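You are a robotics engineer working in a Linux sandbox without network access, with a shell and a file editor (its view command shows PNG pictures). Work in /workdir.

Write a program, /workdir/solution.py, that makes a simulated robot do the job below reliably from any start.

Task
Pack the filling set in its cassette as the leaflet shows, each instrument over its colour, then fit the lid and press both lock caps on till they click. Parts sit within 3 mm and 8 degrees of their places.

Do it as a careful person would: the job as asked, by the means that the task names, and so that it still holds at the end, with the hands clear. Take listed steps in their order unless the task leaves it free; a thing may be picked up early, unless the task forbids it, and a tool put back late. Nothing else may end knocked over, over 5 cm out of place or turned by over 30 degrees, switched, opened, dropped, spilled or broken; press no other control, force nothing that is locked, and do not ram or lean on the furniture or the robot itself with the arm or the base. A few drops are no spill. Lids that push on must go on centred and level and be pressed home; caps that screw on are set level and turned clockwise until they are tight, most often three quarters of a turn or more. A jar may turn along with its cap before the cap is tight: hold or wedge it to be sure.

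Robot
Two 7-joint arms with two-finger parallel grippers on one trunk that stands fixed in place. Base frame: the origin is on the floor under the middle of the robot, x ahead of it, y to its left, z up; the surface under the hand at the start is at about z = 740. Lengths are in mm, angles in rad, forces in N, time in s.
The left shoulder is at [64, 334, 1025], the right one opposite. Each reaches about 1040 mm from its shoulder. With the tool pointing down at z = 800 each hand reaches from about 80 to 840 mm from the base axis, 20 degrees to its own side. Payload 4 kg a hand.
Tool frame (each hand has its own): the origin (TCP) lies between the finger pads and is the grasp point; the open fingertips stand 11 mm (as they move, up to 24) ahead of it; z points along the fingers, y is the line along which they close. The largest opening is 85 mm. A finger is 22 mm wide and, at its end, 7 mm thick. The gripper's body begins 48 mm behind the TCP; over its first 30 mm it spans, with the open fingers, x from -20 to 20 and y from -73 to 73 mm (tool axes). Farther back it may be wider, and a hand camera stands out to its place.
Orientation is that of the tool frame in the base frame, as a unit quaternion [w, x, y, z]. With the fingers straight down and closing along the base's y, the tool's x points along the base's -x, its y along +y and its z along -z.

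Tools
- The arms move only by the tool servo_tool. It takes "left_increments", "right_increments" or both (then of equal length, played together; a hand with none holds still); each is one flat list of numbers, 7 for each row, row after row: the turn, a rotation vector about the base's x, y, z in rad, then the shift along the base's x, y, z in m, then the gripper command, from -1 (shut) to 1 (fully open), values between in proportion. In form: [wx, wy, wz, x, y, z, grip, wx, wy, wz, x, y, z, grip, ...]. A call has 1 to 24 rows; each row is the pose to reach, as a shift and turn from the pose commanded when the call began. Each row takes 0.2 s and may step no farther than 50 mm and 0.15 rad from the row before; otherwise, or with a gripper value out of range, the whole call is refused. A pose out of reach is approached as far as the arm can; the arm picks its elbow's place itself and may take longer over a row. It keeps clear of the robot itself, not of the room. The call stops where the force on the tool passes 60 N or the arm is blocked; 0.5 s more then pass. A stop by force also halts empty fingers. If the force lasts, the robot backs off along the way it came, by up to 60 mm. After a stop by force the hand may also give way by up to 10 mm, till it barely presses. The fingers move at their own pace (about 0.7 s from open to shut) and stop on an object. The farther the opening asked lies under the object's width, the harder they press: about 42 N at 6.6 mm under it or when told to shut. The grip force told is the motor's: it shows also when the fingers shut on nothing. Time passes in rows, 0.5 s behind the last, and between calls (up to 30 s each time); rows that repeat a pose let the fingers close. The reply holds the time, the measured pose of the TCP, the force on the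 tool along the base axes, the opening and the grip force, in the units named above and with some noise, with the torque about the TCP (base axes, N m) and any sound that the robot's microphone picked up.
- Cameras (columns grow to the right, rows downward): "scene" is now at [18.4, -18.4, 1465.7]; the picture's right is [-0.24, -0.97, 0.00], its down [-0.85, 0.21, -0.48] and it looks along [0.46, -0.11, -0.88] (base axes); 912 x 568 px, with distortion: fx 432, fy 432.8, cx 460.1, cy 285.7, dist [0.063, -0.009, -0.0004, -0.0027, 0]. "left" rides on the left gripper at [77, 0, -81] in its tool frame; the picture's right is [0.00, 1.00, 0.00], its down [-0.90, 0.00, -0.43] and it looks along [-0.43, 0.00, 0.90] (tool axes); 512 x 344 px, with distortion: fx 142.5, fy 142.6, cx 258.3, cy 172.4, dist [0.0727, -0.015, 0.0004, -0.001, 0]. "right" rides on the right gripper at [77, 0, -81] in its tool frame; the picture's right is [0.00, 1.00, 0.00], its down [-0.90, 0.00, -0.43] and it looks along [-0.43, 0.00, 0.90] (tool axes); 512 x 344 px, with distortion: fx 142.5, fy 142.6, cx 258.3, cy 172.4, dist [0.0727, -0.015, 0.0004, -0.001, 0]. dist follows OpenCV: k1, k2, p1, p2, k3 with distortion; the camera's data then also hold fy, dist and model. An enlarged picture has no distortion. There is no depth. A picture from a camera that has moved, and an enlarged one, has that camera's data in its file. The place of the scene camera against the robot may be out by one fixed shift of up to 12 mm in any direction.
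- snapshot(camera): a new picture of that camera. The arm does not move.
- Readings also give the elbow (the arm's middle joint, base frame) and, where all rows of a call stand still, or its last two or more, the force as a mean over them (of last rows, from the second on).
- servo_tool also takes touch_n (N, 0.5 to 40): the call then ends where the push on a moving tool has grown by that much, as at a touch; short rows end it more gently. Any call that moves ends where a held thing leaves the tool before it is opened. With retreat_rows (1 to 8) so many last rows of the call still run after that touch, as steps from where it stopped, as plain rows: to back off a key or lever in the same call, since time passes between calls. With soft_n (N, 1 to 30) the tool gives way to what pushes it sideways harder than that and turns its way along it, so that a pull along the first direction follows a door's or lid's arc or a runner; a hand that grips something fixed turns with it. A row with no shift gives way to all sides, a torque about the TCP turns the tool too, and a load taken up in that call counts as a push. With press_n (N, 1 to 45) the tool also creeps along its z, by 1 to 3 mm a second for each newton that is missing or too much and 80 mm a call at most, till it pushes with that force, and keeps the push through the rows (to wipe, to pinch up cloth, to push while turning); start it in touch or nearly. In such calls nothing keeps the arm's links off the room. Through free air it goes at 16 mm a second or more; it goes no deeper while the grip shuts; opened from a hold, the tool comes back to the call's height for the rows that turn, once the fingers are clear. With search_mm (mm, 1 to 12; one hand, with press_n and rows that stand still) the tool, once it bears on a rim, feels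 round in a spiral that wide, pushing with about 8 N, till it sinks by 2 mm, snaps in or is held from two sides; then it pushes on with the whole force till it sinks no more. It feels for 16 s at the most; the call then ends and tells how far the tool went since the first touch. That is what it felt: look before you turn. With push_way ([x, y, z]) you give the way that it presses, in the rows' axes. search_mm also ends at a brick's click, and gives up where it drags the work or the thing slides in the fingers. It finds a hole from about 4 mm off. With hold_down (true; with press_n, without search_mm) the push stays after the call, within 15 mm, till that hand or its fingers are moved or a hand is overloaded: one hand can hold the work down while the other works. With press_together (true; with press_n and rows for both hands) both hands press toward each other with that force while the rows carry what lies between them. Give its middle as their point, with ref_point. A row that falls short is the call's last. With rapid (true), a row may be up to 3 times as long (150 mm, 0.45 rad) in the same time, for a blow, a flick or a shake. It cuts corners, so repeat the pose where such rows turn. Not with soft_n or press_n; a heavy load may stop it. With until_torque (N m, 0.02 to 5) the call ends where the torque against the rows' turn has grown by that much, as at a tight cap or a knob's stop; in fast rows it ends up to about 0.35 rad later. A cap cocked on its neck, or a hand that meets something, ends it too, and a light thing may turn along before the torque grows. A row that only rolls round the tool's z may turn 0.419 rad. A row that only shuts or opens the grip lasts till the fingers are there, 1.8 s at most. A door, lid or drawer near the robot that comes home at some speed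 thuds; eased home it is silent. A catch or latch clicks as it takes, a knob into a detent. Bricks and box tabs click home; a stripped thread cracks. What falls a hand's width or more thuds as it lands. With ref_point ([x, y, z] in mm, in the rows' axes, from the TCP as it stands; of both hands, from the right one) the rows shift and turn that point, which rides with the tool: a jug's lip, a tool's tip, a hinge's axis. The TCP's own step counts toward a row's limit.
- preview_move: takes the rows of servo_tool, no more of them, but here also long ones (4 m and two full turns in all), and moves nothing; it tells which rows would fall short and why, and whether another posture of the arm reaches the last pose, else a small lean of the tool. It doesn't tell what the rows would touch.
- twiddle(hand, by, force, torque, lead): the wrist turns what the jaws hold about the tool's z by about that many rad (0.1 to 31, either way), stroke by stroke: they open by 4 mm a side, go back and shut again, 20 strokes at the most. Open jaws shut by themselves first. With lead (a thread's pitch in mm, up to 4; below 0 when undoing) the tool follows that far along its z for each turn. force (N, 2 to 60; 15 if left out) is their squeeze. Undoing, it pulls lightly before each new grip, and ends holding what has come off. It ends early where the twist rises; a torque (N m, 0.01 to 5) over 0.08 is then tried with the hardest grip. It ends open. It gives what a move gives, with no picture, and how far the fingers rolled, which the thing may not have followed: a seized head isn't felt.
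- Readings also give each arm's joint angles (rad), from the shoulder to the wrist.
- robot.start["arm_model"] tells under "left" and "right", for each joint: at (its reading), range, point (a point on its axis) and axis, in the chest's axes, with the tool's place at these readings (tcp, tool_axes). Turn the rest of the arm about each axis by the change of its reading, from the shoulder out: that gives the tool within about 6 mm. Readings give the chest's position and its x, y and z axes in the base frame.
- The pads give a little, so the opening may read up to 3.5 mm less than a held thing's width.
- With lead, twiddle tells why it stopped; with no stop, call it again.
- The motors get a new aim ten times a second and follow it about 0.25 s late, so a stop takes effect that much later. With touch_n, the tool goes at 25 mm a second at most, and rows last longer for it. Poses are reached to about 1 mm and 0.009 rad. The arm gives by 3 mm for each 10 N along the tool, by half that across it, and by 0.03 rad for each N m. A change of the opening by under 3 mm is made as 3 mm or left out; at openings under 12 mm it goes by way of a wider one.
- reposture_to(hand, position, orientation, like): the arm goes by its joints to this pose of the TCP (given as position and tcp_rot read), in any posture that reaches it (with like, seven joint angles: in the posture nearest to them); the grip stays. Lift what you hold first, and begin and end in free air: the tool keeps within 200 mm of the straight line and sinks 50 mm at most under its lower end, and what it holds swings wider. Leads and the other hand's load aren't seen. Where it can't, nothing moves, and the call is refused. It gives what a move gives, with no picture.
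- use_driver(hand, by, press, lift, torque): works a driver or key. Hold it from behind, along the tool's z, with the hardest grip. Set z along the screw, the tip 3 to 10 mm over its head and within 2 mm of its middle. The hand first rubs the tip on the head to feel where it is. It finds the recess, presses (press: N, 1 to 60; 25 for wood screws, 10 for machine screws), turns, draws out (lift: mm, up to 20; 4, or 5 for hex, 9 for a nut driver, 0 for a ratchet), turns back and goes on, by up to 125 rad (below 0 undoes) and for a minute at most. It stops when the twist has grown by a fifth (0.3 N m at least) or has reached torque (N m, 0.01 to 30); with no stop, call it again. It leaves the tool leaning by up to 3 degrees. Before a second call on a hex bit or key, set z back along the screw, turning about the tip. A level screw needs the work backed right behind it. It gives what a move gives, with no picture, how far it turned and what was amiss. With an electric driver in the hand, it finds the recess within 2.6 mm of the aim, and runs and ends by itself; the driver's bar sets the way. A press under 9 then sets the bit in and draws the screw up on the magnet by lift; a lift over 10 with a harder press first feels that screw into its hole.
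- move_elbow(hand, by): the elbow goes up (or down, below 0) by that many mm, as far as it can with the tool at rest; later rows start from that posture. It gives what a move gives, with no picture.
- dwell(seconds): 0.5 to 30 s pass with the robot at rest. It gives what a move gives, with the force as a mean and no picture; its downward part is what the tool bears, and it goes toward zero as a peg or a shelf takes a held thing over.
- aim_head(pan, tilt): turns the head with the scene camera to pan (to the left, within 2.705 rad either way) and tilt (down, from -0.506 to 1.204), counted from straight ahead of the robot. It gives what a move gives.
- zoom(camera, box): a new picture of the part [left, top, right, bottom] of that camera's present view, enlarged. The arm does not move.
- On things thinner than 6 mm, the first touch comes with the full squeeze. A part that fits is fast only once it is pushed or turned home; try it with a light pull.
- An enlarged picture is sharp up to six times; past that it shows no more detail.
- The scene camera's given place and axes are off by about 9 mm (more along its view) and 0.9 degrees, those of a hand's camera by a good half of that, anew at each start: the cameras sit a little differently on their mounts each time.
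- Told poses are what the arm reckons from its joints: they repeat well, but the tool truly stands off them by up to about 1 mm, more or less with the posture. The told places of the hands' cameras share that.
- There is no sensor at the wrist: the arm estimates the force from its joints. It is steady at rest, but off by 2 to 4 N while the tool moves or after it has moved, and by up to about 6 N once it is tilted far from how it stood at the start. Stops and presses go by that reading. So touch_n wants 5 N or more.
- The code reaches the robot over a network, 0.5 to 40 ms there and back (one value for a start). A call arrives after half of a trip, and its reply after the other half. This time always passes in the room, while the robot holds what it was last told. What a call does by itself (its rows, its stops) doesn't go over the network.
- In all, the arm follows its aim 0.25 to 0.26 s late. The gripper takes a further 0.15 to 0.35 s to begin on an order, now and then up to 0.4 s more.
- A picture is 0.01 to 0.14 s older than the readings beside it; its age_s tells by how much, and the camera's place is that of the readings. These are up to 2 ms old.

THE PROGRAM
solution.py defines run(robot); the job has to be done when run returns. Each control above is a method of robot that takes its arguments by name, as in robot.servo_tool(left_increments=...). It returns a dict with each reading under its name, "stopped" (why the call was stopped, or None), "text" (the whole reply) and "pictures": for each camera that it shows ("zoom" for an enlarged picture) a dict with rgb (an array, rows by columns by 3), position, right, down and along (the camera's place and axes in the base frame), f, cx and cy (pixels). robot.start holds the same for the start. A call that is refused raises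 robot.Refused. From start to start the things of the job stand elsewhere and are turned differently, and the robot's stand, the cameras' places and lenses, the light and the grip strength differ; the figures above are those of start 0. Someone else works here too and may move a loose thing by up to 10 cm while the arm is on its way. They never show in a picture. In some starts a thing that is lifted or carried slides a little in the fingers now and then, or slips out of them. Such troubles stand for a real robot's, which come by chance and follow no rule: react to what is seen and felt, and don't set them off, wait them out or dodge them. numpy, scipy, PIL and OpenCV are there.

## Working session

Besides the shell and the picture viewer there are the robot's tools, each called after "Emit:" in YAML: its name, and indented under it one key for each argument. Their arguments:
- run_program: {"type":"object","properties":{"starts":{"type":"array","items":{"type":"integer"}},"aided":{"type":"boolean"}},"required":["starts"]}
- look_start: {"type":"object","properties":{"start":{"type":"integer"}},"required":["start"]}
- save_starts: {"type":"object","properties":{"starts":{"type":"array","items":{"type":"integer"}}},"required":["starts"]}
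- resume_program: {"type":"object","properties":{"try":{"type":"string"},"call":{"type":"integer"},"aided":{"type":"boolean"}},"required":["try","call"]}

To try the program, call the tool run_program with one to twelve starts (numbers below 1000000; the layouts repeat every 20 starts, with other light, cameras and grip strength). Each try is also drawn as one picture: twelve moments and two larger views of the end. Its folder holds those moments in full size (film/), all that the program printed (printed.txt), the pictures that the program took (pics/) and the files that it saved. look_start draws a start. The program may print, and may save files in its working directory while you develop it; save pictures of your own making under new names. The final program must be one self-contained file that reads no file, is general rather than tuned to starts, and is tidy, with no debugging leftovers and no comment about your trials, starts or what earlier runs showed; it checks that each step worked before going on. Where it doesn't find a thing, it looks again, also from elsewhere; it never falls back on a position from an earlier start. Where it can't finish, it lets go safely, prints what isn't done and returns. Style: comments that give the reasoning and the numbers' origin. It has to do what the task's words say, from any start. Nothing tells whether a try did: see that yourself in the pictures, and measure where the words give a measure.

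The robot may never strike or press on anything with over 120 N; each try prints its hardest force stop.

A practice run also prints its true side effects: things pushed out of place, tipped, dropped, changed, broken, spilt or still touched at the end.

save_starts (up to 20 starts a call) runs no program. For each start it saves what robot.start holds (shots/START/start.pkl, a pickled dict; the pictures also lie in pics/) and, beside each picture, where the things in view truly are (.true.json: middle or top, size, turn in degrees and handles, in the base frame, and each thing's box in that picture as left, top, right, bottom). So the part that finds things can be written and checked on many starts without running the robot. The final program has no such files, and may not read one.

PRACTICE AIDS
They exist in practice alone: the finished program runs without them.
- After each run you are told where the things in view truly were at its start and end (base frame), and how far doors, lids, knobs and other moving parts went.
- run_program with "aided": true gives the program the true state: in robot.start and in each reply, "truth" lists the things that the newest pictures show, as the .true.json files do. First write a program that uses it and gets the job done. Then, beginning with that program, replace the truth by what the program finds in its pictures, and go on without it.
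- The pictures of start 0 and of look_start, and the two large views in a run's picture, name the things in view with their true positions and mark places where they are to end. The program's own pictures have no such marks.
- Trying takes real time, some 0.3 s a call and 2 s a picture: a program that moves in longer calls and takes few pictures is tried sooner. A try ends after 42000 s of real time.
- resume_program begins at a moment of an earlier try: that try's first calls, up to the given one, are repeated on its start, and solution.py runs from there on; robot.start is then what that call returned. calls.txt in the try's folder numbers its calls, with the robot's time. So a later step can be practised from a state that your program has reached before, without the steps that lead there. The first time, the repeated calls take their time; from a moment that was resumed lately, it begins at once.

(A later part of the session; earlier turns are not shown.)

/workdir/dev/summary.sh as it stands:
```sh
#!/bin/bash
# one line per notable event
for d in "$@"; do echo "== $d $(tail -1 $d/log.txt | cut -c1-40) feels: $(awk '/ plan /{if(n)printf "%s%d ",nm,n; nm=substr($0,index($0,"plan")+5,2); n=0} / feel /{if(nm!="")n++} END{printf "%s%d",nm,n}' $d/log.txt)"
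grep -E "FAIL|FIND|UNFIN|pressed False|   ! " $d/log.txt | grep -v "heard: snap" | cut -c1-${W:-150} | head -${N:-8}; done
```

Emit:
run_program:
  starts: [236,237,238,239,240,241,242,243,244,245,246,247]

```text
start 236: the program ran to its end; ended at 653 s after 556 calls; force stops 0; side effects: none; picture: runs/047_start236/film.png
truly, at the start (base frame, mm): small bur holder middle [341.0, -50.0, 762.0], turned -90.0 degrees; small steel pot middle [283.0, -158.0, 762.0], turned -77.0 degrees; indicator card middle [291.0, -50.0, 762.0], turned -90.0 degrees; notched rack middle [338.0, 70.0, 759.0], turned 0.0 degrees; notched rack middle [288.0, 70.0, 759.0], turned 0.0 degrees; red handled mirror middle [361.0, -241.0, 763.0], turned -90.0 degrees; orange handled probe middle [451.0, -240.0, 763.0], turned -90.0 degrees; yellow handled probe middle [540.0, -240.0, 763.0], turned -90.0 degrees; green handled excavator middle [316.0, -227.0, 763.0], turned -90.0 degrees; blue handled plugger middle [496.0, -227.0, 763.0], turned -90.0 degrees; purple handled burnisher middle [406.0, -227.0, 763.0], turned -90.0 degrees; slotted steel lid middle [449.0, 253.0, 760.0], turned 0.0 degrees; lock cap middle [279.0, 262.0, 757.0], turned 93.0 degrees; lock cap middle [288.0, 215.0, 757.0], turned -90.0 degrees; filling set cassette middle [474.0, 15.0, 771.0], turned -90.0 degrees; work board middle [416.0, 15.0, 751.0], turned -90.0 degrees
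truly, at the end (base frame, mm): small bur holder middle [552.0, 72.0, 765.0], turned -90.0 degrees; small steel pot middle [551.0, -48.0, 765.0], turned 43.0 degrees; indicator card middle [551.0, 10.0, 765.0], turned -90.0 degrees; notched rack middle [459.0, 58.0, 762.0], turned -90.0 degrees; notched rack middle [460.0, -26.0, 762.0], turned -90.0 degrees; red handled mirror middle [400.0, 1.0, 766.0], turned -90.0 degrees; orange handled probe middle [424.0, 2.0, 766.0], turned -90.0 degrees; yellow handled probe middle [446.0, 3.0, 766.0], turned -90.0 degrees; green handled excavator middle [472.0, 15.0, 766.0], turned -90.0 degrees; blue handled plugger middle [495.0, 15.0, 766.0], turned -90.0 degrees; purple handled burnisher middle [519.0, 16.0, 766.0], turned -90.0 degrees; slotted steel lid middle [474.0, 16.0, 790.0], turned -90.0 degrees; lock cap middle [474.0, 127.0, 791.0], turned 147.0 degrees; lock cap middle [474.0, -95.0, 791.0], turned -35.0 degrees; orange t-shirt middle [725.0, 420.0, 779.0], its own corners (two of the hem, then the upper outer ends) [[644.0, 425.0, 746.0], [720.0, 443.0, 745.0], [741.0, 322.0, 745.0], [664.0, 493.0, 747.0]], the middle of its top edge [817.0, 367.0, 746.0], 17% lying open; linen tub middle [716.0, 410.0, 782.0], turned -90.0 degrees
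The set is packed and locked.

start 237: the simulator could not run this start; take another

start 238: the program ran to its end; ended at 650 s after 568 calls; force stops 0; side effects: none; picture: runs/047_start238/film.png
truly, at the start (base frame, mm): small bur holder middle [341.0, -100.0, 762.0], turned -90.0 degrees; small steel pot middle [278.0, -185.0, 762.0], turned -110.0 degrees; indicator card middle [291.0, -100.0, 762.0], turned -90.0 degrees; notched rack middle [338.0, 20.0, 759.0], turned 0.0 degrees; notched rack middle [288.0, 20.0, 759.0], turned 0.0 degrees; red handled mirror middle [361.0, -291.0, 763.0], turned -90.0 degrees; orange handled probe middle [451.0, -290.0, 763.0], turned -90.0 degrees; yellow handled probe middle [540.0, -289.0, 763.0], turned -90.0 degrees; green handled excavator middle [316.0, -277.0, 763.0], turned -90.0 degrees; blue handled plugger middle [496.0, -277.0, 763.0], turned -90.0 degrees; purple handled burnisher middle [406.0, -277.0, 763.0], turned -90.0 degrees; slotted steel lid middle [449.0, 203.0, 760.0], turned 0.0 degrees; lock cap middle [288.0, 235.0, 757.0], turned -90.0 degrees; lock cap middle [293.0, 118.0, 757.0], turned -75.0 degrees; filling set cassette middle [474.0, -35.0, 771.0], turned -90.0 degrees; work board middle [416.0, -35.0, 751.0], turned -90.0 degrees
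truly, at the end (base frame, mm): small bur holder middle [552.0, 22.0, 765.0], turned -90.0 degrees; small steel pot middle [552.0, -98.0, 765.0], turned -143.0 degrees; indicator card middle [551.0, -40.0, 765.0], turned -90.0 degrees; notched rack middle [459.0, 8.0, 762.0], turned -90.0 degrees; notched rack middle [460.0, -76.0, 762.0], turned -90.0 degrees; red handled mirror middle [400.0, -49.0, 766.0], turned -90.0 degrees; orange handled probe middle [423.0, -49.0, 766.0], turned -90.0 degrees; yellow handled probe middle [446.0, -47.0, 766.0], turned -90.0 degrees; green handled excavator middle [472.0, -35.0, 766.0], turned -90.0 degrees; blue handled plugger middle [496.0, -35.0, 766.0], turned -90.0 degrees; purple handled burnisher middle [519.0, -34.0, 766.0], turned -90.0 degrees; slotted steel lid middle [474.0, -35.0, 790.0], turned -90.0 degrees; lock cap middle [474.0, 77.0, 791.0], turned -30.0 degrees; lock cap middle [475.0, -145.0, 791.0], turned -106.0 degrees; orange t-shirt middle [725.0, 370.0, 779.0], its own corners (two of the hem, then the upper outer ends) [[644.0, 375.0, 746.0], [720.0, 393.0, 745.0], [741.0, 272.0, 745.0], [664.0, 443.0, 747.0]], the middle of its top edge [817.0, 318.0, 746.0], 17% lying open; linen tub middle [716.0, 360.0, 782.0], turned -90.0 degrees
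The set is packed and locked.

start 239: the program ran to its end; ended at 545 s after 470 calls; force stops 0; side effects: none; picture: runs/047_start239/film.png
truly, at the start (base frame, mm): small bur holder middle [541.0, -100.0, 762.0], turned -90.0 degrees; small steel pot middle [653.0, -189.0, 762.0], turned 66.0 degrees; indicator card middle [491.0, -100.0, 762.0], turned -90.0 degrees; notched rack middle [538.0, 20.0, 759.0], turned 0.0 degrees; notched rack middle [488.0, 20.0, 759.0], turned 0.0 degrees; red handled mirror middle [561.0, -291.0, 763.0], turned -90.0 degrees; orange handled probe middle [651.0, -290.0, 763.0], turned -90.0 degrees; yellow handled probe middle [740.0, -289.0, 763.0], turned -90.0 degrees; green handled excavator middle [516.0, -277.0, 763.0], turned -90.0 degrees; blue handled plugger middle [696.0, -277.0, 763.0], turned -90.0 degrees; purple handled burnisher middle [606.0, -277.0, 763.0], turned -90.0 degrees; slotted steel lid middle [646.0, 226.0, 760.0], turned 179.0 degrees; lock cap middle [490.0, 257.0, 757.0], turned -130.0 degrees; lock cap middle [479.0, 184.0, 757.0], turned -136.0 degrees; work board middle [616.0, -35.0, 751.0], turned -90.0 degrees; filling set cassette middle [674.0, -35.0, 771.0], turned -90.0 degrees
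truly, at the end (base frame, mm): small bur holder middle [541.0, -100.0, 762.0], turned -90.0 degrees; small steel pot middle [653.0, -189.0, 762.0], turned 66.0 degrees; indicator card middle [504.0, -100.0, 755.0], turned -90.0 degrees; notched rack middle [660.0, -77.0, 762.0], turned -90.0 degrees; notched rack middle [659.0, 7.0, 762.0], turned -90.0 degrees; red handled mirror middle [600.0, -49.0, 766.0], turned -90.0 degrees; orange handled probe middle [624.0, -50.0, 766.0], turned -90.0 degrees; yellow handled probe middle [646.0, -47.0, 766.0], turned -90.0 degrees; green handled excavator middle [672.0, -35.0, 766.0], turned -90.0 degrees; blue handled plugger middle [695.0, -36.0, 766.0], turned -90.0 degrees; purple handled burnisher middle [720.0, -35.0, 766.0], turned -90.0 degrees; slotted steel lid middle [646.0, 226.0, 760.0], turned 179.0 degrees; lock cap middle [490.0, 257.0, 757.0], turned -130.0 degrees; lock cap middle [479.0, 184.0, 757.0], turned -136.0 degrees; work board middle [616.0, -35.0, 751.0], turned -90.0 degrees
Stopped: the card won't go into its place
Not done: card, pot, bur holder, lid, lock cap, lock cap

start 240: the program ran to its end; ended at 1037 s after 957 calls; force stops 0; side effects: none; picture: runs/047_start240/film.png
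truly, at the start (base frame, mm): small bur holder middle [341.0, -150.0, 762.0], turned -90.0 degrees; small steel pot middle [257.0, -253.0, 762.0], turned -164.0 degrees; indicator card middle [291.0, -150.0, 762.0], turned -90.0 degrees; notched rack middle [338.0, -30.0, 759.0], turned 0.0 degrees; notched rack middle [288.0, -30.0, 759.0], turned 0.0 degrees; red handled mirror middle [361.0, -341.0, 763.0], turned -90.0 degrees; orange handled probe middle [451.0, -340.0, 763.0], turned -90.0 degrees; yellow handled probe middle [540.0, -340.0, 763.0], turned -90.0 degrees; green handled excavator middle [316.0, -327.0, 763.0], turned -90.0 degrees; blue handled plugger middle [496.0, -327.0, 763.0], turned -90.0 degrees; purple handled burnisher middle [406.0, -327.0, 763.0], turned -90.0 degrees; slotted steel lid middle [449.0, 153.0, 760.0], turned 0.0 degrees; lock cap middle [288.0, 185.0, 757.0], turned -90.0 degrees; lock cap middle [289.0, 149.0, 757.0], turned 113.0 degrees; work board middle [416.0, -85.0, 751.0], turned -90.0 degrees; filling set cassette middle [474.0, -85.0, 771.0], turned -90.0 degrees
truly, at the end (base frame, mm): small bur holder middle [551.0, -28.0, 765.0], turned -90.0 degrees; small steel pot middle [551.0, -149.0, 765.0], turned -41.0 degrees; indicator card middle [551.0, -90.0, 765.0], turned -90.0 degrees; notched rack middle [459.0, -42.0, 762.0], turned -90.0 degrees; notched rack middle [459.0, -126.0, 762.0], turned -90.0 degrees; red handled mirror middle [399.0, -99.0, 766.0], turned -90.0 degrees; orange handled probe middle [423.0, -98.0, 766.0], turned -90.0 degrees; yellow handled probe middle [445.0, -97.0, 766.0], turned -90.0 degrees; green handled excavator middle [471.0, -83.0, 766.0], turned -90.0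 degrees; blue handled plugger middle [495.0, -84.0, 766.0], turned -90.0 degrees; purple handled burnisher middle [519.0, -84.0, 766.0], turned -90.0 degrees; slotted steel lid middle [473.0, -85.0, 790.0], turned -90.0 degrees; lock cap middle [474.0, 27.0, 791.0], turned -22.0 degrees; lock cap middle [474.0, -195.0, 791.0], turned -157.0 degrees; orange t-shirt middle [725.0, 320.0, 779.0], its own corners (two of the hem, then the upper outer ends) [[644.0, 325.0, 746.0], [720.0, 343.0, 745.0], [741.0, 222.0, 745.0], [664.0, 393.0, 747.0]], the middle of its top edge [817.0, 267.0, 746.0], 17% lying open; linen tub middle [716.0, 310.0, 782.0], turned -90.0 degrees
The set is packed and locked.

start 241: the program ran to its end; ended at 671 s after 571 calls; force stops 0; side effects: none; picture: runs/047_start241/film.png
truly, at the start (base frame, mm): small bur holder middle [320.0, 125.0, 762.0], turned 171.0 degrees; small steel pot middle [243.0, 4.0, 756.0], turned 150.0 degrees; indicator card middle [291.0, -100.0, 762.0], turned -90.0 degrees; notched rack middle [338.0, 20.0, 759.0], turned 0.0 degrees; notched rack middle [288.0, 20.0, 759.0], turned 0.0 degrees; red handled mirror middle [361.0, -291.0, 763.0], turned -90.0 degrees; orange handled probe middle [451.0, -290.0, 763.0], turned -90.0 degrees; yellow handled probe middle [540.0, -289.0, 763.0], turned -90.0 degrees; green handled excavator middle [316.0, -277.0, 763.0], turned -90.0 degrees; blue handled plugger middle [496.0, -277.0, 763.0], turned -90.0 degrees; purple handled burnisher middle [406.0, -277.0, 763.0], turned -90.0 degrees; slotted steel lid middle [470.0, 264.0, 760.0], turned -92.0 degrees; lock cap middle [287.0, 264.0, 757.0], turned -105.0 degrees; lock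 cap middle [281.0, 174.0, 757.0], turned 37.0 degrees; filling set cassette middle [474.0, -35.0, 771.0], turned -90.0 degrees; leaflet middle [702.0, -39.0, 873.0], turned -91.0 degrees
truly, at the end (base frame, mm): small bur holder middle [551.0, 21.0, 765.0], turned -90.0 degrees; small steel pot middle [550.0, -99.0, 765.0], turned -31.0 degrees; indicator card middle [551.0, -40.0, 765.0], turned -90.0 degrees; notched rack middle [459.0, -76.0, 762.0], turned -90.0 degrees; notched rack middle [459.0, 8.0, 762.0], turned -90.0 degrees; red handled mirror middle [399.0, -48.0, 766.0], turned -90.0 degrees; orange handled probe middle [423.0, -48.0, 766.0], turned -90.0 degrees; yellow handled probe middle [445.0, -47.0, 766.0], turned -90.0 degrees; green handled excavator middle [471.0, -35.0, 766.0], turned -90.0 degrees; blue handled plugger middle [494.0, -34.0, 766.0], turned -90.0 degrees; purple handled burnisher middle [519.0, -34.0, 766.0], turned -90.0 degrees; slotted steel lid middle [474.0, -35.0, 790.0], turned -90.0 degrees; lock cap middle [474.0, -145.0, 791.0], turned -78.0 degrees; lock cap middle [474.0, 77.0, 791.0], turned 97.0 degrees; orange t-shirt middle [725.0, 370.0, 779.0], its own corners (two of the hem, then the upper outer ends) [[644.0, 375.0, 746.0], [720.0, 393.0, 745.0], [741.0, 272.0, 745.0], [664.0, 443.0, 747.0]], the middle of its top edge [817.0, 318.0, 746.0], 17% lying open; linen tub middle [716.0, 360.0, 782.0], turned -90.0 degrees
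The set is packed and locked.

start 242: the program ran to its end; ended at 657 s after 565 calls; force stops 0; side effects: none; picture: runs/047_start242/film.png
truly, at the start (base frame, mm): small bur holder middle [341.0, -50.0, 762.0], turned -90.0 degrees; small steel pot middle [277.0, -137.0, 762.0], turned -26.0 degrees; indicator card middle [291.0, -50.0, 762.0], turned -90.0 degrees; notched rack middle [338.0, 70.0, 759.0], turned 0.0 degrees; notched rack middle [288.0, 70.0, 759.0], turned 0.0 degrees; red handled mirror middle [361.0, -241.0, 763.0], turned -90.0 degrees; orange handled probe middle [451.0, -240.0, 763.0], turned -90.0 degrees; yellow handled probe middle [540.0, -239.0, 763.0], turned -90.0 degrees; green handled excavator middle [316.0, -227.0, 763.0], turned -90.0 degrees; blue handled plugger middle [496.0, -227.0, 763.0], turned -90.0 degrees; purple handled burnisher middle [406.0, -227.0, 763.0], turned -90.0 degrees; slotted steel lid middle [449.0, 253.0, 760.0], turned 0.0 degrees; lock cap middle [288.0, 285.0, 757.0], turned -90.0 degrees; lock cap middle [288.0, 215.0, 757.0], turned -90.0 degrees; filling set cassette middle [474.0, 15.0, 771.0], turned -90.0 degrees; work board middle [416.0, 15.0, 751.0], turned -90.0 degrees
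truly, at the end (base frame, mm): small bur holder middle [552.0, 72.0, 765.0], turned -90.0 degrees; small steel pot middle [551.0, -49.0, 765.0], turned 94.0 degrees; indicator card middle [551.0, 9.0, 765.0], turned -90.0 degrees; notched rack middle [460.0, 57.0, 762.0], turned -90.0 degrees; notched rack middle [460.0, -26.0, 762.0], turned -90.0 degrees; red handled mirror middle [400.0, 1.0, 766.0], turned -90.0 degrees; orange handled probe middle [424.0, 2.0, 766.0], turned -90.0 degrees; yellow handled probe middle [446.0, 3.0, 766.0], turned -90.0 degrees; green handled excavator middle [472.0, 15.0, 766.0], turned -90.0 degrees; blue handled plugger middle [495.0, 16.0, 766.0], turned -90.0 degrees; purple handled burnisher middle [519.0, 16.0, 766.0], turned -90.0 degrees; slotted steel lid middle [475.0, 15.0, 790.0], turned -90.0 degrees; lock cap middle [475.0, -96.0, 791.0], turned -76.0 degrees; lock cap middle [474.0, 126.0, 791.0], turned -30.0 degrees; orange t-shirt middle [725.0, 420.0, 779.0], its own corners (two of the hem, then the upper outer ends) [[644.0, 425.0, 746.0], [720.0, 443.0, 745.0], [741.0, 322.0, 745.0], [664.0, 493.0, 747.0]], the middle of its top edge [817.0, 368.0, 746.0], 17% lying open; linen tub middle [716.0, 410.0, 782.0], turned -90.0 degrees
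The set is packed and locked.

start 243: the program ran to its end; ended at 684 s after 591 calls; force stops 0; side effects: none; picture: runs/047_start243/film.png
truly, at the start (base frame, mm): small bur holder middle [402.0, -169.0, 762.0], turned 95.0 degrees; small steel pot middle [308.0, -272.0, 762.0], turned 30.0 degrees; indicator card middle [341.0, -150.0, 762.0], turned -90.0 degrees; notched rack middle [388.0, -30.0, 759.0], turned 0.0 degrees; notched rack middle [348.0, 11.0, 759.0], turned -8.0 degrees; red handled mirror middle [411.0, -341.0, 763.0], turned -90.0 degrees; orange handled probe middle [501.0, -340.0, 763.0], turned -90.0 degrees; yellow handled probe middle [590.0, -339.0, 763.0], turned -90.0 degrees; green handled excavator middle [366.0, -327.0, 763.0], turned -90.0 degrees; blue handled plugger middle [546.0, -327.0, 763.0], turned -90.0 degrees; purple handled burnisher middle [456.0, -327.0, 763.0], turned -90.0 degrees; slotted steel lid middle [499.0, 153.0, 760.0], turned 0.0 degrees; lock cap middle [338.0, 185.0, 757.0], turned -90.0 degrees; lock cap middle [340.0, 144.0, 757.0], turned 26.0 degrees; filling set cassette middle [524.0, -85.0, 771.0], turned -90.0 degrees; leaflet middle [754.0, -87.0, 873.0], turned -89.0 degrees
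truly, at the end (base frame, mm): small bur holder middle [600.0, -29.0, 765.0], turned 90.0 degrees; small steel pot middle [600.0, -148.0, 765.0], turned 150.0 degrees; indicator card middle [600.0, -91.0, 765.0], turned -90.0 degrees; notched rack middle [509.0, -42.0, 762.0], turned -90.0 degrees; notched rack middle [508.0, -126.0, 762.0], turned -90.0 degrees; red handled mirror middle [449.0, -99.0, 766.0], turned -90.0 degrees; orange handled probe middle [473.0, -98.0, 766.0], turned -90.0 degrees; yellow handled probe middle [495.0, -97.0, 766.0], turned -90.0 degrees; green handled excavator middle [521.0, -85.0, 766.0], turned -90.0 degrees; blue handled plugger middle [545.0, -84.0, 766.0], turned -90.0 degrees; purple handled burnisher middle [568.0, -85.0, 766.0], turned -90.0 degrees; slotted steel lid middle [523.0, -85.0, 790.0], turned -90.0 degrees; lock cap middle [524.0, 27.0, 791.0], turned -88.0 degrees; lock cap middle [523.0, -195.0, 791.0], turned -4.0 degrees; orange t-shirt middle [775.0, 320.0, 779.0], its own corners (two of the hem, then the upper outer ends) [[694.0, 325.0, 746.0], [770.0, 343.0, 745.0], [791.0, 222.0, 745.0], [714.0, 393.0, 747.0]], the middle of its top edge [867.0, 268.0, 746.0], 17% lying open; linen tub middle [766.0, 310.0, 782.0], turned -90.0 degrees
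The set is packed and locked.

start 244: the program ran to its end; ended at 651 s after 556 calls; force stops 0; side effects: none; picture: runs/047_start244/film.png
truly, at the start (base frame, mm): small bur holder middle [441.0, -150.0, 762.0], turned -90.0 degrees; small steel pot middle [371.0, -273.0, 762.0], turned 43.0 degrees; indicator card middle [391.0, -150.0, 762.0], turned -90.0 degrees; notched rack middle [438.0, -30.0, 759.0], turned 0.0 degrees; notched rack middle [388.0, -30.0, 759.0], turned 0.0 degrees; red handled mirror middle [461.0, -341.0, 763.0], turned -90.0 degrees; orange handled probe middle [551.0, -340.0, 763.0], turned -90.0 degrees; yellow handled probe middle [640.0, -339.0, 763.0], turned -90.0 degrees; green handled excavator middle [416.0, -327.0, 763.0], turned -90.0 degrees; blue handled plugger middle [596.0, -327.0, 763.0], turned -90.0 degrees; purple handled burnisher middle [506.0, -327.0, 763.0], turned -90.0 degrees; slotted steel lid middle [549.0, 153.0, 760.0], turned 0.0 degrees; lock cap middle [390.0, 150.0, 757.0], turned -42.0 degrees; lock cap middle [385.0, 75.0, 757.0], turned -170.0 degrees; work board middle [516.0, -85.0, 751.0], turned -90.0 degrees; filling set cassette middle [574.0, -85.0, 771.0], turned -90.0 degrees
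truly, at the end (base frame, mm): small bur holder middle [652.0, -28.0, 765.0], turned -90.0 degrees; small steel pot middle [651.0, -148.0, 765.0], turned 41.0 degrees; indicator card middle [652.0, -90.0, 765.0], turned -90.0 degrees; notched rack middle [559.0, -126.0, 762.0], turned -90.0 degrees; notched rack middle [559.0, -42.0, 762.0], turned -90.0 degrees; red handled mirror middle [499.0, -99.0, 766.0], turned -90.0 degrees; orange handled probe middle [523.0, -98.0, 766.0], turned -90.0 degrees; yellow handled probe middle [545.0, -97.0, 766.0], turned -90.0 degrees; green handled excavator middle [571.0, -85.0, 766.0], turned -90.0 degrees; blue handled plugger middle [595.0, -84.0, 766.0], turned -90.0 degrees; purple handled burnisher middle [619.0, -84.0, 766.0], turned -90.0 degrees; slotted steel lid middle [574.0, -84.0, 790.0], turned -90.0 degrees; lock cap middle [574.0, 27.0, 791.0], turned -43.0 degrees; lock cap middle [574.0, -195.0, 791.0], turned 129.0 degrees; linen tub middle [816.0, 310.0, 782.0], turned -90.0 degrees; orange t-shirt middle [825.0, 320.0, 779.0], its own corners (two of the hem, then the upper outer ends) [[744.0, 325.0, 746.0], [820.0, 343.0, 745.0], [841.0, 222.0, 745.0], [764.0, 393.0, 747.0]], the middle of its top edge [917.0, 268.0, 746.0], 17% lying open
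The set is packed and locked.

start 245: the program ran to its end; ended at 658 s after 570 calls; force stops 0; side effects: none; picture: runs/047_start245/film.png
truly, at the start (base frame, mm): small bur holder middle [391.0, -50.0, 762.0], turned -90.0 degrees; small steel pot middle [510.0, -137.0, 762.0], turned -27.0 degrees; indicator card middle [341.0, -50.0, 762.0], turned -90.0 degrees; notched rack middle [388.0, 70.0, 759.0], turned 0.0 degrees; notched rack middle [329.0, 59.0, 759.0], turned 10.0 degrees; red handled mirror middle [411.0, -241.0, 763.0], turned -90.0 degrees; orange handled probe middle [501.0, -240.0, 763.0], turned -90.0 degrees; yellow handled probe middle [590.0, -240.0, 763.0], turned -90.0 degrees; green handled excavator middle [366.0, -227.0, 763.0], turned -90.0 degrees; blue handled plugger middle [546.0, -227.0, 763.0], turned -90.0 degrees; purple handled burnisher middle [456.0, -227.0, 763.0], turned -90.0 degrees; slotted steel lid middle [499.0, 253.0, 760.0], turned 0.0 degrees; lock cap middle [327.0, 255.0, 757.0], turned -105.0 degrees; lock cap middle [338.0, 215.0, 757.0], turned -90.0 degrees; filling set cassette middle [524.0, 15.0, 771.0], turned -90.0 degrees; work board middle [466.0, 15.0, 751.0], turned -90.0 degrees
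truly, at the end (base frame, mm): small bur holder middle [601.0, 72.0, 765.0], turned -90.0 degrees; small steel pot middle [601.0, -49.0, 765.0], turned -56.0 degrees; indicator card middle [601.0, 9.0, 765.0], turned -90.0 degrees; notched rack middle [509.0, -27.0, 762.0], turned -90.0 degrees; notched rack middle [509.0, 58.0, 762.0], turned -90.0 degrees; red handled mirror middle [449.0, 1.0, 766.0], turned -90.0 degrees; orange handled probe middle [473.0, 2.0, 766.0], turned -90.0 degrees; yellow handled probe middle [496.0, 3.0, 766.0], turned -90.0 degrees; green handled excavator middle [521.0, 15.0, 766.0], turned -90.0 degrees; blue handled plugger middle [545.0, 16.0, 766.0], turned -90.0 degrees; purple handled burnisher middle [569.0, 17.0, 766.0], turned -90.0 degrees; slotted steel lid middle [524.0, 15.0, 790.0], turned -90.0 degrees; lock cap middle [524.0, 126.0, 791.0], turned -73.0 degrees; lock cap middle [524.0, -96.0, 791.0], turned -47.0 degrees; orange t-shirt middle [775.0, 420.0, 779.0], its own corners (two of the hem, then the upper outer ends) [[694.0, 425.0, 746.0], [770.0, 443.0, 745.0], [791.0, 322.0, 745.0], [714.0, 493.0, 747.0]], the middle of its top edge [867.0, 367.0, 746.0], 17% lying open; linen tub middle [766.0, 410.0, 782.0], turned -90.0 degrees
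The set is packed and locked.

start 246: the program ran to its end; ended at 652 s after 556 calls; force stops 0; side effects: none; picture: runs/047_start246/film.png
truly, at the start (base frame, mm): small bur holder middle [391.0, -50.0, 762.0], turned -90.0 degrees; small steel pot middle [318.0, -170.0, 762.0], turned 2.0 degrees; indicator card middle [341.0, -50.0, 762.0], turned -90.0 degrees; notched rack middle [388.0, 70.0, 759.0], turned 0.0 degrees; notched rack middle [338.0, 70.0, 759.0], turned 0.0 degrees; red handled mirror middle [411.0, -241.0, 763.0], turned -90.0 degrees; orange handled probe middle [501.0, -240.0, 763.0], turned -90.0 degrees; yellow handled probe middle [590.0, -240.0, 763.0], turned -90.0 degrees; green handled excavator middle [366.0, -227.0, 763.0], turned -90.0 degrees; blue handled plugger middle [546.0, -227.0, 763.0], turned -90.0 degrees; purple handled burnisher middle [456.0, -227.0, 763.0], turned -90.0 degrees; slotted steel lid middle [499.0, 253.0, 760.0], turned 0.0 degrees; lock cap middle [353.0, 223.0, 757.0], turned 4.0 degrees; lock cap middle [340.0, 172.0, 757.0], turned -148.0 degrees; filling set cassette middle [524.0, 15.0, 771.0], turned -90.0 degrees; work board middle [466.0, 15.0, 751.0], turned -90.0 degrees
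truly, at the end (base frame, mm): small bur holder middle [602.0, 72.0, 765.0], turned -90.0 degrees; small steel pot middle [602.0, -48.0, 765.0], turned -29.0 degrees; indicator card middle [602.0, 10.0, 765.0], turned -90.0 degrees; notched rack middle [509.0, -26.0, 762.0], turned -90.0 degrees; notched rack middle [509.0, 58.0, 762.0], turned -90.0 degrees; red handled mirror middle [450.0, 1.0, 766.0], turned -90.0 degrees; orange handled probe middle [474.0, 2.0, 766.0], turned -90.0 degrees; yellow handled probe middle [496.0, 3.0, 766.0], turned -90.0 degrees; green handled excavator middle [522.0, 16.0, 766.0], turned -90.0 degrees; blue handled plugger middle [545.0, 15.0, 766.0], turned -90.0 degrees; purple handled burnisher middle [569.0, 16.0, 766.0], turned -90.0 degrees; slotted steel lid middle [525.0, 15.0, 790.0], turned -90.0 degrees; lock cap middle [525.0, -96.0, 791.0], turned 3.0 degrees; lock cap middle [525.0, 126.0, 791.0], turned 178.0 degrees; orange t-shirt middle [775.0, 420.0, 779.0], its own corners (two of the hem, then the upper outer ends) [[694.0, 425.0, 746.0], [770.0, 443.0, 745.0], [791.0, 322.0, 745.0], [714.0, 493.0, 747.0]], the middle of its top edge [867.0, 367.0, 746.0], 17% lying open; linen tub middle [766.0, 410.0, 782.0], turned -90.0 degrees
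The set is packed and locked.

start 247: the program ran to its end; ended at 656 s after 564 calls; force stops 0; side effects: none; picture: runs/047_start247/film.png
truly, at the start (base frame, mm): small bur holder middle [391.0, -150.0, 762.0], turned -90.0 degrees; small steel pot middle [320.0, -203.0, 762.0], turned -23.0 degrees; indicator card middle [341.0, -150.0, 762.0], turned -90.0 degrees; notched rack middle [388.0, -30.0, 759.0], turned 0.0 degrees; notched rack middle [338.0, -30.0, 759.0], turned 0.0 degrees; red handled mirror middle [411.0, -341.0, 763.0], turned -90.0 degrees; orange handled probe middle [501.0, -340.0, 763.0], turned -90.0 degrees; yellow handled probe middle [590.0, -340.0, 763.0], turned -90.0 degrees; green handled excavator middle [366.0, -327.0, 763.0], turned -90.0 degrees; blue handled plugger middle [546.0, -327.0, 763.0], turned -90.0 degrees; purple handled burnisher middle [456.0, -327.0, 763.0], turned -90.0 degrees; slotted steel lid middle [499.0, 153.0, 760.0], turned 0.0 degrees; lock cap middle [338.0, 185.0, 757.0], turned -90.0 degrees; lock cap middle [331.0, 143.0, 757.0], turned 14.0 degrees; work board middle [466.0, -85.0, 751.0], turned -90.0 degrees; filling set cassette middle [524.0, -85.0, 771.0], turned -90.0 degrees
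truly, at the end (base frame, mm): small bur holder middle [601.0, -29.0, 765.0], turned -90.0 degrees; small steel pot middle [601.0, -148.0, 765.0], turned 98.0 degrees; indicator card middle [601.0, -91.0, 765.0], turned -90.0 degrees; notched rack middle [509.0, -43.0, 762.0], turned -90.0 degrees; notched rack middle [509.0, -126.0, 762.0], turned -90.0 degrees; red handled mirror middle [449.0, -99.0, 766.0], turned -90.0 degrees; orange handled probe middle [473.0, -98.0, 766.0], turned -90.0 degrees; yellow handled probe middle [495.0, -98.0, 766.0], turned -90.0 degrees; green handled excavator middle [521.0, -84.0, 766.0], turned -90.0 degrees; blue handled plugger middle [545.0, -85.0, 766.0], turned -90.0 degrees; purple handled burnisher middle [568.0, -85.0, 766.0], turned -90.0 degrees; slotted steel lid middle [523.0, -85.0, 790.0], turned -90.0 degrees; lock cap middle [524.0, -196.0, 791.0], turned -121.0 degrees; lock cap middle [524.0, 26.0, 791.0], turned 14.0 degrees; orange t-shirt middle [775.0, 320.0, 779.0], its own corners (two of the hem, then the upper outer ends) [[694.0, 325.0, 746.0], [770.0, 343.0, 745.0], [791.0, 222.0, 745.0], [714.0, 393.0, 747.0]], the middle of its top edge [867.0, 267.0, 746.0], 17% lying open; linen tub middle [766.0, 310.0, 782.0], turned -90.0 degrees
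The set is packed and locked.
```

```bash
cd /workdir && N=4 W=130 dev/summary.sh runs/047_start2* 2>&1 | grep -v "MOVE FAILED" | head -60
```

```text
== runs/047_start236 [ 556  652.6] end 1565s feels: no1 no1 re1 or1 ye1 gr1 bl1 pu3 ca2 po1 bu1 li1 lo2 lo2
== runs/047_start237 [ 709 1056.5]    feel -1.00 off [ 0.27 - feels: no1 no1 no1 no1 re1 or1 ye1 gr1 bl1 pu1 ca2 po1 po1 po1 bu1 bu1 li1 lo2
[ 145  228.4] FIND pot (-236.9,44.1,1.0|177.9 t90) []
[ 156  243.6]    ! servo_tool stopped in row 5 (left hand): the held thing left the tool; the commanded pose is now the measured o
[ 156  243.6] LOWER FAILED notched rack 0.0
== runs/047_start238 [ 568  650.3] end 1571s feels: no1 no1 re1 or1 ye1 gr1 bl1 pu1 ca2 po3 bu1 li1 lo2 lo2
[ 353  427.3] TAKE FAILED pot
[ 366  440.9] FIND pot (-120.9,-140.3,0.0|-0.0 t0) []
== runs/047_start239 [ 470  545.3] end 1424s feels: no3 no5 re1 or1 ye1 gr1 bl1 pu1 ca0
[ 383  441.8]    ! servo_tool stopped in row 5 (right hand): the held thing left the tool; the commanded pose is now the measured 
[ 383  441.8] LOWER FAILED card 0.0
[ 401  461.9] FIND card (-78.9,-4.7,20.0|-89.9 t0) []
== runs/047_start240 [ 957 1036.6] end 1974s feels: no1 no1 re1 or1 ye1 gr1 bl1 pu1 ca2 po1 bu22 bu2 li22 li1 lo2 lo2
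[ 301  372.3]    ! servo_tool stopped in row 5 (right hand): the held thing left the tool; the commanded pose is now the measured 
[ 301  372.3] LOWER FAILED purple instrument 0.0
[ 308  378.6] FIND purple instrument (-67.6,-241.7,13.0|-90.0 t0) []
== runs/047_start241 [ 571  670.6] end 1601s feels: no1 no2 re1 or1 ye1 gr1 bl1 pu1 ca2 po1 bu1 li1 lo2 lo2
[ 100  158.9] FIND pot (-224.7,38.6,-5.0|-177.5 t32) []
== runs/047_start242 [ 565  657.2] end 1564s feels: no1 no1 re1 or1 ye1 gr1 bl1 pu1 ca3 po1 bu1 li2 lo2 lo2
[ 396  472.5] TAKE FAILED bur holder
[ 405  482.3] FIND bur holder (-158.2,-1.4,0.0|-94.5 t0) []
== runs/047_start243 [ 591  684.3] end 1580s feels: no1 no1 re1 or1 ye1 gr1 bl1 pu1 ca9 po1 bu3 li1 lo2 lo2
[ 119  182.1] TAKE FAILED notched rack
[ 123  184.9] FIND notched rack (-192.3,76.2,0.0|83.6 t0) []
== runs/047_start244 [ 556  651.4] end 1540s feels: no5 no2 re1 or1 ye1 gr1 bl1 pu1 ca2 po1 bu1 li1 lo2 lo2
== runs/047_start245 [ 570  658.0] end 1579s feels: no2 no5 re1 or1 ye1 gr1 bl1 pu1 ca2 po1 bu1 li1 lo3 lo2
== runs/047_start246 [ 556  652.4] end 1586s feels: no1 no1 re1 or1 ye1 gr1 bl1 pu1 ca8 po1 bu1 li1 lo2 lo2
== runs/047_start247 [ 564  655.5] end 1550s feels: no1 no1 re1 or1 ye1 gr1 bl1 pu1 ca6 po1 bu1 li1 lo2 lo2
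[ 465  550.1] TAKE FAILED lock cap
[ 471  555.0] FIND lock cap (-129.4,195.8,0.0|0.0 t0) []
```

```bash
cd /workdir && grep -v " spot " runs/047_start239/log.txt | awk '/plan card/{p=1} p' | cut -c1-150 | head -50; ls runs/047_start239 | tr '\n' ' '; ls runs/047_start239/pics | tail -42 | grep png | tr '\n' ' '
```

```text
[ 375  432.0] plan card right (-183.2,-65.2,0.0|-90.1 t0) (77.0,-6.0,2.5|-90.0 t0) w 1.8 lean 20 20
[ 378  435.2]    follow #50 0.81 (-183.2,-65.2,0.0|-90.1 t0) -> (-182.9,-63.9,0.0|-89.9 t0)
[ 380  437.0]    follow #51 0.77 (-182.9,-63.9,0.0|-89.9 t0) -> (-183.1,-63.8,0.0|-90.1 t0)
[ 382  440.4]    grip 0 1.5 25.8
[ 383  441.8]    ! servo_tool stopped in row 5 (right hand): the held thing left the tool; the commanded pose is now the measured one ['stopped in row
[ 383  441.8]    MOVE FAILED [-0.35 -0.41  0.12] [-0.09  0.09  0.06] [0.311, 0.588, 0.075, 1.81, -0.576, 0.74, -1.391]
[ 383  441.8] LOWER FAILED card 0.0
[ 384  442.9]    grip 5.3 6.1 0.0
[ 396  455.6] inspect [-183.46  -64.29    0.  ] () right
[ 401  461.9] inspect [-54.46  -9.98   9.09] (np.float64(46.65202069091936),) right
[ 401  461.9] FIND card (-78.9,-4.7,20.0|-89.9 t0) []
[ 402  461.9] plan card right (-78.9,-4.7,20.0|-89.9 t0) (77.0,-6.0,2.5|-90.0 t0) w 1.8 lean 20 20
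[ 404  465.0]    follow #56 0.79 (-78.9,-4.7,20.0|-89.9 t0) -> (-77.2,-4.0,20.0|-90.2 t0)
[ 406  466.4]    follow #57 0.62 (-77.2,-4.0,20.0|-90.2 t0) -> (-76.9,-0.0,20.0|-90.2 t0)
[ 407  467.7] TAKE FAILED card
[ 412  472.3] inspect [-78.9   -4.68   0.  ] () right
[ 412  472.3] FIND card (62.3,-96.2,7.0|0.3 t0) []
[ 412  472.3] NO PLAN FAILED card
[ 416  478.2] inspect [ 62.27 -96.18  19.  ] (np.float64(46.65202069091936),) right
[ 416  478.2] NO PLAN FAILED card
[ 420  482.3] inspect [ 57.15 -98.36  32.  ] (np.float64(46.65202069091936),) right
[ 420  482.3] NO PLAN FAILED card
[ 424  486.6] inspect [ 40.74 -97.09  32.  ] (np.float64(46.65202069091936),) right
[ 424  486.6] NO PLAN FAILED card
[ 428  490.5] inspect [  8.2  -97.97  20.65] (np.float64(46.65202069091936),) right
[ 432  495.2] inspect [  8.2  -97.97   0.  ] () right
[ 432  495.2] FIND card (-91.1,-78.2,7.0|-89.9 t0) []
[ 432  495.2] NO PLAN FAILED card
[ 436  500.6] inspect [-91.1  -78.23  19.  ] (np.float64(46.65202069091936),) right
[ 437  500.6] plan card right (-92.8,-67.4,20.0|-89.9 t0) (77.0,-6.0,2.5|-90.0 t0) w 1.8 lean 30 30
[ 444  511.1]    follow #72 0.75 (-92.8,-67.4,20.0|-89.9 t0) -> (-93.1,-73.4,20.0|-90.3 t0)
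[ 445  512.4] TAKE FAILED card
[ 453  522.2] inspect [-92.83 -67.42   0.  ] () right
[ 453  522.2] FIND card (57.3,-96.9,7.0|-176.7 t0) []
[ 453  522.2] NO PLAN FAILED card
[ 457  528.3] inspect [ 57.34 -96.89  19.  ] (np.float64(46.65202069091936),) right
[ 461  532.3] inspect [ 57.34 -96.89   0.  ] () right
[ 461  532.3] FIND card (-91.2,-81.8,7.0|-89.9 t0) []
[ 461  532.3] NO PLAN FAILED card
[ 465  537.3] inspect [-91.23 -81.77  19.  ] (np.float64(46.65202069091936),) right
[ 470  545.3] end 1424s
001_survey.pkl 002_calibrate.pkl 003_calibrate.pkl 004_calibrate.pkl 005_calibrate.pkl 006_inspect.pkl 007_inspect.pkl 008_inspect.pkl 009_inspect.pkl 010_calibrate.pkl 011_calibrate.pkl 012_calibrate.pkl 013_calibrate.pkl 014_inspect.pkl 015_inspect.pkl 016_inspect.pkl 017_inspect.pkl 018_sight_notched.pkl 019_sight_notched.pkl 020_refit_notched.pkl 021_sight_notched.pkl 022_sight_notched.pkl 023_sight_notched.pkl 024_refit_notched.pkl 025_sight_notched.pkl 026_sight_red.pkl 027_sight_red.pkl 028_refit_red.pkl 029_sight_red.pkl 030_sight_orange.pkl 031_sight_orange.pkl 032_refit_orange.pkl 033_sight_orange.pkl 034_sight_yellow.pkl 035_sight_yellow.pkl 036_refit_yellow.pkl 037_sight_yellow.pkl 038_sight_green.pkl 039_sight_green.pkl 040_refit_green.pkl 041_sight_green.pkl 042_sight_blue.pkl 043_sight_blue.pkl 044_refit_blue.pkl 045_sight_blue.pkl 046_sight_purple.pkl 047_sight_purple.pkl 048_refit_purple.pkl 049_sight_purple.pkl 050_sight_card.pkl 051_sight_card.pkl 052_inspect.pkl 053_inspect.pkl 054_inspect.pkl 055_inspect.pkl 056_sight_card.pkl 057_sight_card.pkl 058_inspect.pkl 059_inspect.pkl 060_inspect.pkl 061_inspect.pkl 062_inspect.pkl 063_inspect.pkl 064_inspect.pkl 065_inspect.pkl 066_inspect.pkl 067_inspect.pkl 068_inspect.pkl 069_inspect.pkl 070_inspect.pkl 071_inspect.pkl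 072_sight_card.pkl 073_inspect.pkl 074_inspect.pkl 075_inspect.pkl 076_inspect.pkl 077_inspect.pkl 078_inspect.pkl 079_inspect.pkl 080_inspect.pkl calls.txt film film.png log.txt pics printed.txt solution.py state_109.pkl state_153.pkl state_210.pkl state_240.pkl state_264.pkl state_291.pkl state_318.pkl state_343.pkl state_374.pkl state_401.pkl state_412.pkl state_416.pkl state_420.pkl state_424.pkl state_432.pkl state_436.pkl state_453.pkl state_461.pkl 453_zoom.png 455_zoom.png 457_zoom.png 459_zoom.png 461_zoom.png 463_zoom.png 465_zoom.png 467_zoom.png 470_zoom.png 472_zoom.png 474_zoom.png 476_zoom.png 484_zoom.png 492_zoom.png 494_zoom.png 496_zoom.png 498_zoom.png 500_zoom.png 502_zoom.png 504_zoom.png 506_zoom.png 
```

```bash
cd /workdir && cat dev/lib.py | head -60; grep -n "38[2-9]\b\|39[0-6]\b" runs/047_start239/calls.txt | cut -c1-90 | head -16; ls runs/047_start239/pics | grep png | sed -n '50,60p' | tr '\n' ' '
```

```text
import glob,pickle,os,time,sys
from collections import defaultdict
exec(''.join(open(f).read() for f in sorted(glob.glob('/workdir/src/[0-9]_*.py'))))
np.set_printoptions(precision=2,suppress=True,linewidth=200)
@lru_cache(None)
def castof(d,hand):
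    V=[load(f,np.ones(3)) for f in sorted(glob.glob(d+'/*calibrate.pkl'))]; V=[v for v in V if v.hand==hand]
    return colour_cast(V) if V else np.ones(3)
def load(f,cast=None):
    if '*' in f: f=glob.glob(f)[0]
    p=pickle.load(open(f,'rb'))
    v=View(p['pic'],p['frame'],p['T'],p['width'],p['mount'],cast if cast is not None else p['cast'] if 'cast' in p else castof(os.path.dirname(f),p['hand'])); v.truth=p.get('truth'); v.hand=p.get('hand'); v.name=f.split('start')[-1][:-4]; v.p=p
    return v
def fmt(p): return 'None' if p is None else f"({p[0,3]:.1f},{p[1,3]:.1f},{p[2,3]:.1f}|{yaw(p):.0f} t{angle(p[:3,2],Z):.0f})"
def newjob():
    j=Job.__new__(Job); j.contents,j.lid,j.caps=filling_set(); j.parts=[*j.contents,j.lid,*j.caps]; j.fixtures=[(FURNITURE,SAME),(CASSETTE,SAME),(RIMS,SAME)]; j.begun=False; return j
def jobat(v):
    j=newjob()
    for p,q,k in zip(j.parts,v.p['poses'],v.p['packed']): p.pose,p.packed=q,k
    for f in v.p['fixtures'][3:]: j.fixtures.append((CRADLE if f[2,3]>3 else CARD_STAND,f))
    return j
def trueof(part,views):
    key=part.colour+' handled' if 'instr' in part.name else part.name; out={}
    for v in views:
        for t in v.truth:
            if key in t['name']: out[tuple(t['centre'])]=(np.array(t['centre'])-v.p['C'],t['yaw'],t['tilt'])
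    return list(out.values())
def draw(v,items,k=2,im=None):
    if im is None: im=cv2.resize(v.rgb,None,fx=k,fy=k,interpolation=cv2.INTER_CUBIC); im=(255*(im/255.)**.75).astype(np.uint8)
    for shape,pose,*col in items:
        i=shape.seen_from(apply(inverse(pose),v.eye)); P=apply(pose,shape.points[i]); T=shape.tangents[i]@pose[:3,:3].T*shape.lengths[i,None]*.25
        for a,b in zip(v.project(P-T),v.project(P+T)):
            if max(abs(a).max(),abs(b).max())<3000: cv2.line(im,tuple(((a+.5)*k*16-8).astype(int).tolist()),tuple(((b+.5)*k*16-8).astype(int).tolist()),col[0] if col else (255,0,0),1,cv2.LINE_AA,4)
    cv2.putText(im,v.name,(3,14),0,0.5,(255,255,0),1)
    return im
def crop(v,items,point,mm=30,out=240,label=''):
    k=out/(2*mm*v.scale(point)); im=draw(v,items,k); c=((v.project(point)+.5)*k).astype(int)
    im=cv2.copyMakeBorder(im,out,out,out,out,cv2.BORDER_CONSTANT); c=np.clip(c,-out//2,np.array(im.shape[1::-1])-out*5//2+out)+out
    im=im[c[1]-out//2:c[1]+out//2,c[0]-out//2:c[0]+out//2].copy(); cv2.putText(im,label or v.name,(3,14),0,0.45,(255,255,0),1); return im
def sheet(ims,out,cols):
    H=max(i.shape[0] for i in ims);W=max(i.shape[1] for i in ims)
    rows=(len(ims)+cols-1)//cols; M=np.zeros((H*rows,W*cols,3),np.uint8)
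    for k,i in enumerate(ims): M[k//cols*H:k//cols*H+i.shape[0],k%cols*W:k%cols*W+i.shape[1]]=i
    cv2.imwrite(out,M[...,::-1])
327:327 382.0 s servo_tool
328:328 383.1 s servo_tool
329:329 384.6 s servo_tool
330:330 384.6 s zoom
331:331 385.9 s servo_tool
332:332 388.2 s servo_tool
333:333 388.9 s servo_tool
334:334 389.6 s servo_tool
335:335 390.3 s servo_tool
336:336 391.0 s servo_tool
337:337 391.7 s servo_tool
338:338 392.4 s servo_tool
339:339 393.6 s servo_tool
340:340 394.6 s servo_tool
341:341 396.0 s servo_tool
382:382 440.4 s servo_tool
389_zoom.png 395_zoom.png 411_zoom.png 415_zoom.png 417_zoom.png 432_zoom.png 434_zoom.png 437_zoom.png 439_zoom.png 442_zoom.png 444_zoom.png 
```

```bash
cd /workdir && grep -v " spot " runs/047_start240/log.txt | awk '/plan bur/{p=1} /plan lock/{p=0} p' | cut -c1-140 | grep -v "    feel" ; grep -v " spot " runs/047_start240/log.txt | awk '/plan bur/{p=1} /plan lock/{p=0} p' | grep "    feel" | awk '{printf "%s ", $5}'; echo; tail -12 runs/047_start237/log.txt | cut -c1-140; ls runs/047_start237 | grep -v pkl; cat runs/047_start237/printed.txt | tail -5
```

```text
[ 454  545.2] plan bur holder left (-132.9,-65.4,0.0|-90.1 t0) (77.0,56.0,2.5|-90.0 t0) w 40 lean 0 0
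[ 456  548.9]    follow #70 0.79 (-132.9,-65.4,0.0|-90.1 t0) -> (-133.0,-65.0,0.0|-90.2 t0)
[ 458  551.0]    follow #71 0.79 (-133.0,-65.0,0.0|-90.2 t0) -> (-133.4,-65.3,0.0|-90.4 t0)
[ 460  555.0]    grip 0 40.1 33.1
[ 463  558.8]      inhand 0.69 [-0.3, -0.8, -0.2, 0.3, 0.1, -0.1] slid 0.68 [-0.3, -0.8, -0.4, 0.6, 0.9, -0.0]
[ 463  558.8]    follow #72 0.77 (0.0,0.0,0.0|-0.0 t0) -> (0.1,0.0,0.0|-0.1 t0)
[ 464  560.2]      held (77.7,55.0,59.7|-90.1 t0) [77.6 55.  66.7] 40.1 []
[ 612  683.5] LOWER FAILED bur holder 40.1
[ 625  697.5]    grip 43.5 44.1 0.1
[ 637  711.0] inspect [-133.13  -65.34    0.  ] () right
[ 637  711.0] FIND bur holder (-132.8,-65.4,0.0|-90.4 t0) []
[ 638  711.0] plan bur holder right (-132.8,-65.4,0.0|89.6 t0) (77.0,56.0,2.5|90.0 t0) w 40 lean 0 0
[ 642  725.4]    follow #75 0.81 (-132.8,-65.4,0.0|89.6 t0) -> (-132.9,-65.5,0.0|89.6 t0)
[ 644  727.6]    follow #76 0.81 (-132.9,-65.5,0.0|89.6 t0) -> (-132.8,-65.6,0.0|89.7 t0)
[ 646  731.4]    grip 0 40.1 32.4
[ 650  735.7]      inhand 0.68 [-0.2, -1.0, -0.3, 0.0, 0.0, -0.0] slid 0.67 [0.5, -1.1, -1.3, 0.6, 0.2, 0.1]
[ 650  735.7]    follow #77 0.76 (0.0,0.0,0.0|-0.0 t0) -> (0.2,-0.1,0.0|0.0 t0)
[ 651  737.1]      held (77.2,55.0,59.9|89.8 t0) [77.2 55.  66.9] 40.1 []
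[ 670  754.3]    grip 43.5 44.1 0.1
[ 673  756.7]    follow #78 0.65 (77.0,56.0,2.5|90.0 t0) -> (76.0,56.5,2.5|90.1 t0)
[ 673  756.7] packed bur holder (76.0,56.5,2.5|90.1 t0)
[ 678  762.0] inspect [0. 0. 0.] () right
[ 678  762.0] checked
[ 683  768.4] plan lid left (-24.7,238.2,0.0|0.0 t0) (0.0,0.0,30.0|-90.0 t0) w 12 lean 0 0
[ 686  771.1]    follow #81 0.85 (-24.7,238.2,0.0|0.0 t0) -> (-23.8,237.7,0.0|-0.0 t0)
[ 688  773.3]    follow #82 0.85 (-23.8,237.7,0.0|-0.0 t0) -> (-24.0,237.8,0.0|-0.0 t0)
[ 690  776.6]    grip 0 12.0 32.3
[ 696  783.4]      inhand 0.84 [0.5, 0.5, 0.0, -0.3, 0.1, -0.0] slid 0.84 [0.5, 0.5, 0.0, -0.3, 0.1, -0.0]
[ 696  783.4]      held (-0.0,0.0,60.3|-90.0 t0) [-0.   0.  61.8] 12.0 []
[ 809  880.3] LOWER FAILED lid 12.0
[ 820  893.6]    grip 15.5 15.6 0.1
[ 830  902.8] inspect [-24.06 238.35   0.  ] () left
[ 830  902.8] FIND lid (-23.9,238.8,0.0|-0.0 t0) []
[ 831  902.8] plan lid left (-23.9,238.8,0.0|180.0 t0) (0.0,0.0,30.0|90.0 t0) w 12 lean 0 0
[ 838  912.1]    follow #86 0.86 (-23.9,238.8,0.0|180.0 t0) -> (-24.1,238.9,0.0|-180.0 t0)
[ 840  914.2]    follow #87 0.86 (-24.1,238.9,0.0|-180.0 t0) -> (-23.7,238.8,0.0|-180.0 t0)
[ 842  917.6]    grip 0 12.0 32.5
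[ 848  924.4]      inhand 0.84 [0.1, 0.4, -0.5, -0.2, 0.1, -0.1] slid 0.83 [0.1, 0.4, -0.5, -0.2, 0.1, -0.1]
[ 848  924.4]      held (-0.3,0.6,59.8|90.2 t0) [-0.2  0.6 61.3] 12.0 []
[ 859  934.0]    grip 15.5 15.6 0.0
[ 862  936.4]    follow #89 0.82 (0.0,0.0,30.0|90.0 t0) -> (-0.5,-0.3,30.0|89.9 t0)
[ 862  936.4] packed lid (-0.5,-0.3,30.0|89.9 t0)
6.29 7.99 3.09 6.59 2.99 8.09 6.49 6.49 2.89 8.19 7.99 7.79 6.29 8.09 6.59 7.99 2.99 7.89 7.79 6.89 2.79 2.16 3.74 0.44 6.52 6.52 6.52 6.52 6.62 6.52 6.52 6.42 11.52 6.62 11.22 11.22 13.62 13.42 9.52 9.62 13.82 9.42 9.22 10.12 12.02 9.03 0.43 
[ 674 1015.0] plan lock cap left (-171.8,184.0,0.0|-30.0 t0) (0.0,-111.0,35.0|-30.0 t0) w 18 lean 0 0
[ 677 1019.7]    follow #107 0.77 (-171.8,184.0,0.0|-30.0 t0) -> (-172.3,183.3,0.0|-28.5 t0)
[ 679 1021.8]    follow #108 0.79 (-172.3,183.3,0.0|-30.0 t0) -> (-172.4,183.3,0.0|-29.6 t0)
[ 681 1025.2]    grip 0 17.6 31.8
[ 685 1030.2]      inhand 0.54 [-0.3, 0.4, -0.2, 0.0, 0.0, -0.0] slid 0.59 [-0.1, 0.4, -1.4, -1.2, -3.7, 0.0]
[ 685 1030.2]    follow #109 0.62 (0.0,0.0,30.0|-90.0 t0) -> (0.2,1.0,30.0|-89.7 t0)
[ 686 1031.6]      held (0.5,-110.7,59.7|-30.1 t0) [   0.5 -110.7   64.7] 17.6 []
[ 693 1037.4]    feel 3.97 off [-0.14 -0.71] lag 1.97 F [-0.3, -0.7, 3.6] w 17.6
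[ 695 1039.9]    grip 21.5 21.3 0.1
[ 698 1042.4]    follow #110 0.81 (0.0,-111.0,35.0|-30.0 t0) -> (-0.4,-112.3,35.0|-22.8 t0)
[ 698 1042.4] packed lock cap (-0.4,-112.3,35.0|0.0 t0)
[ 709 1056.5]    feel -1.00 off [ 0.27 -0.03] lag 3.0 F [-2.3, -0.2, 7.2] w 0.0
log.txt
pics
printed.txt
solution.py
```

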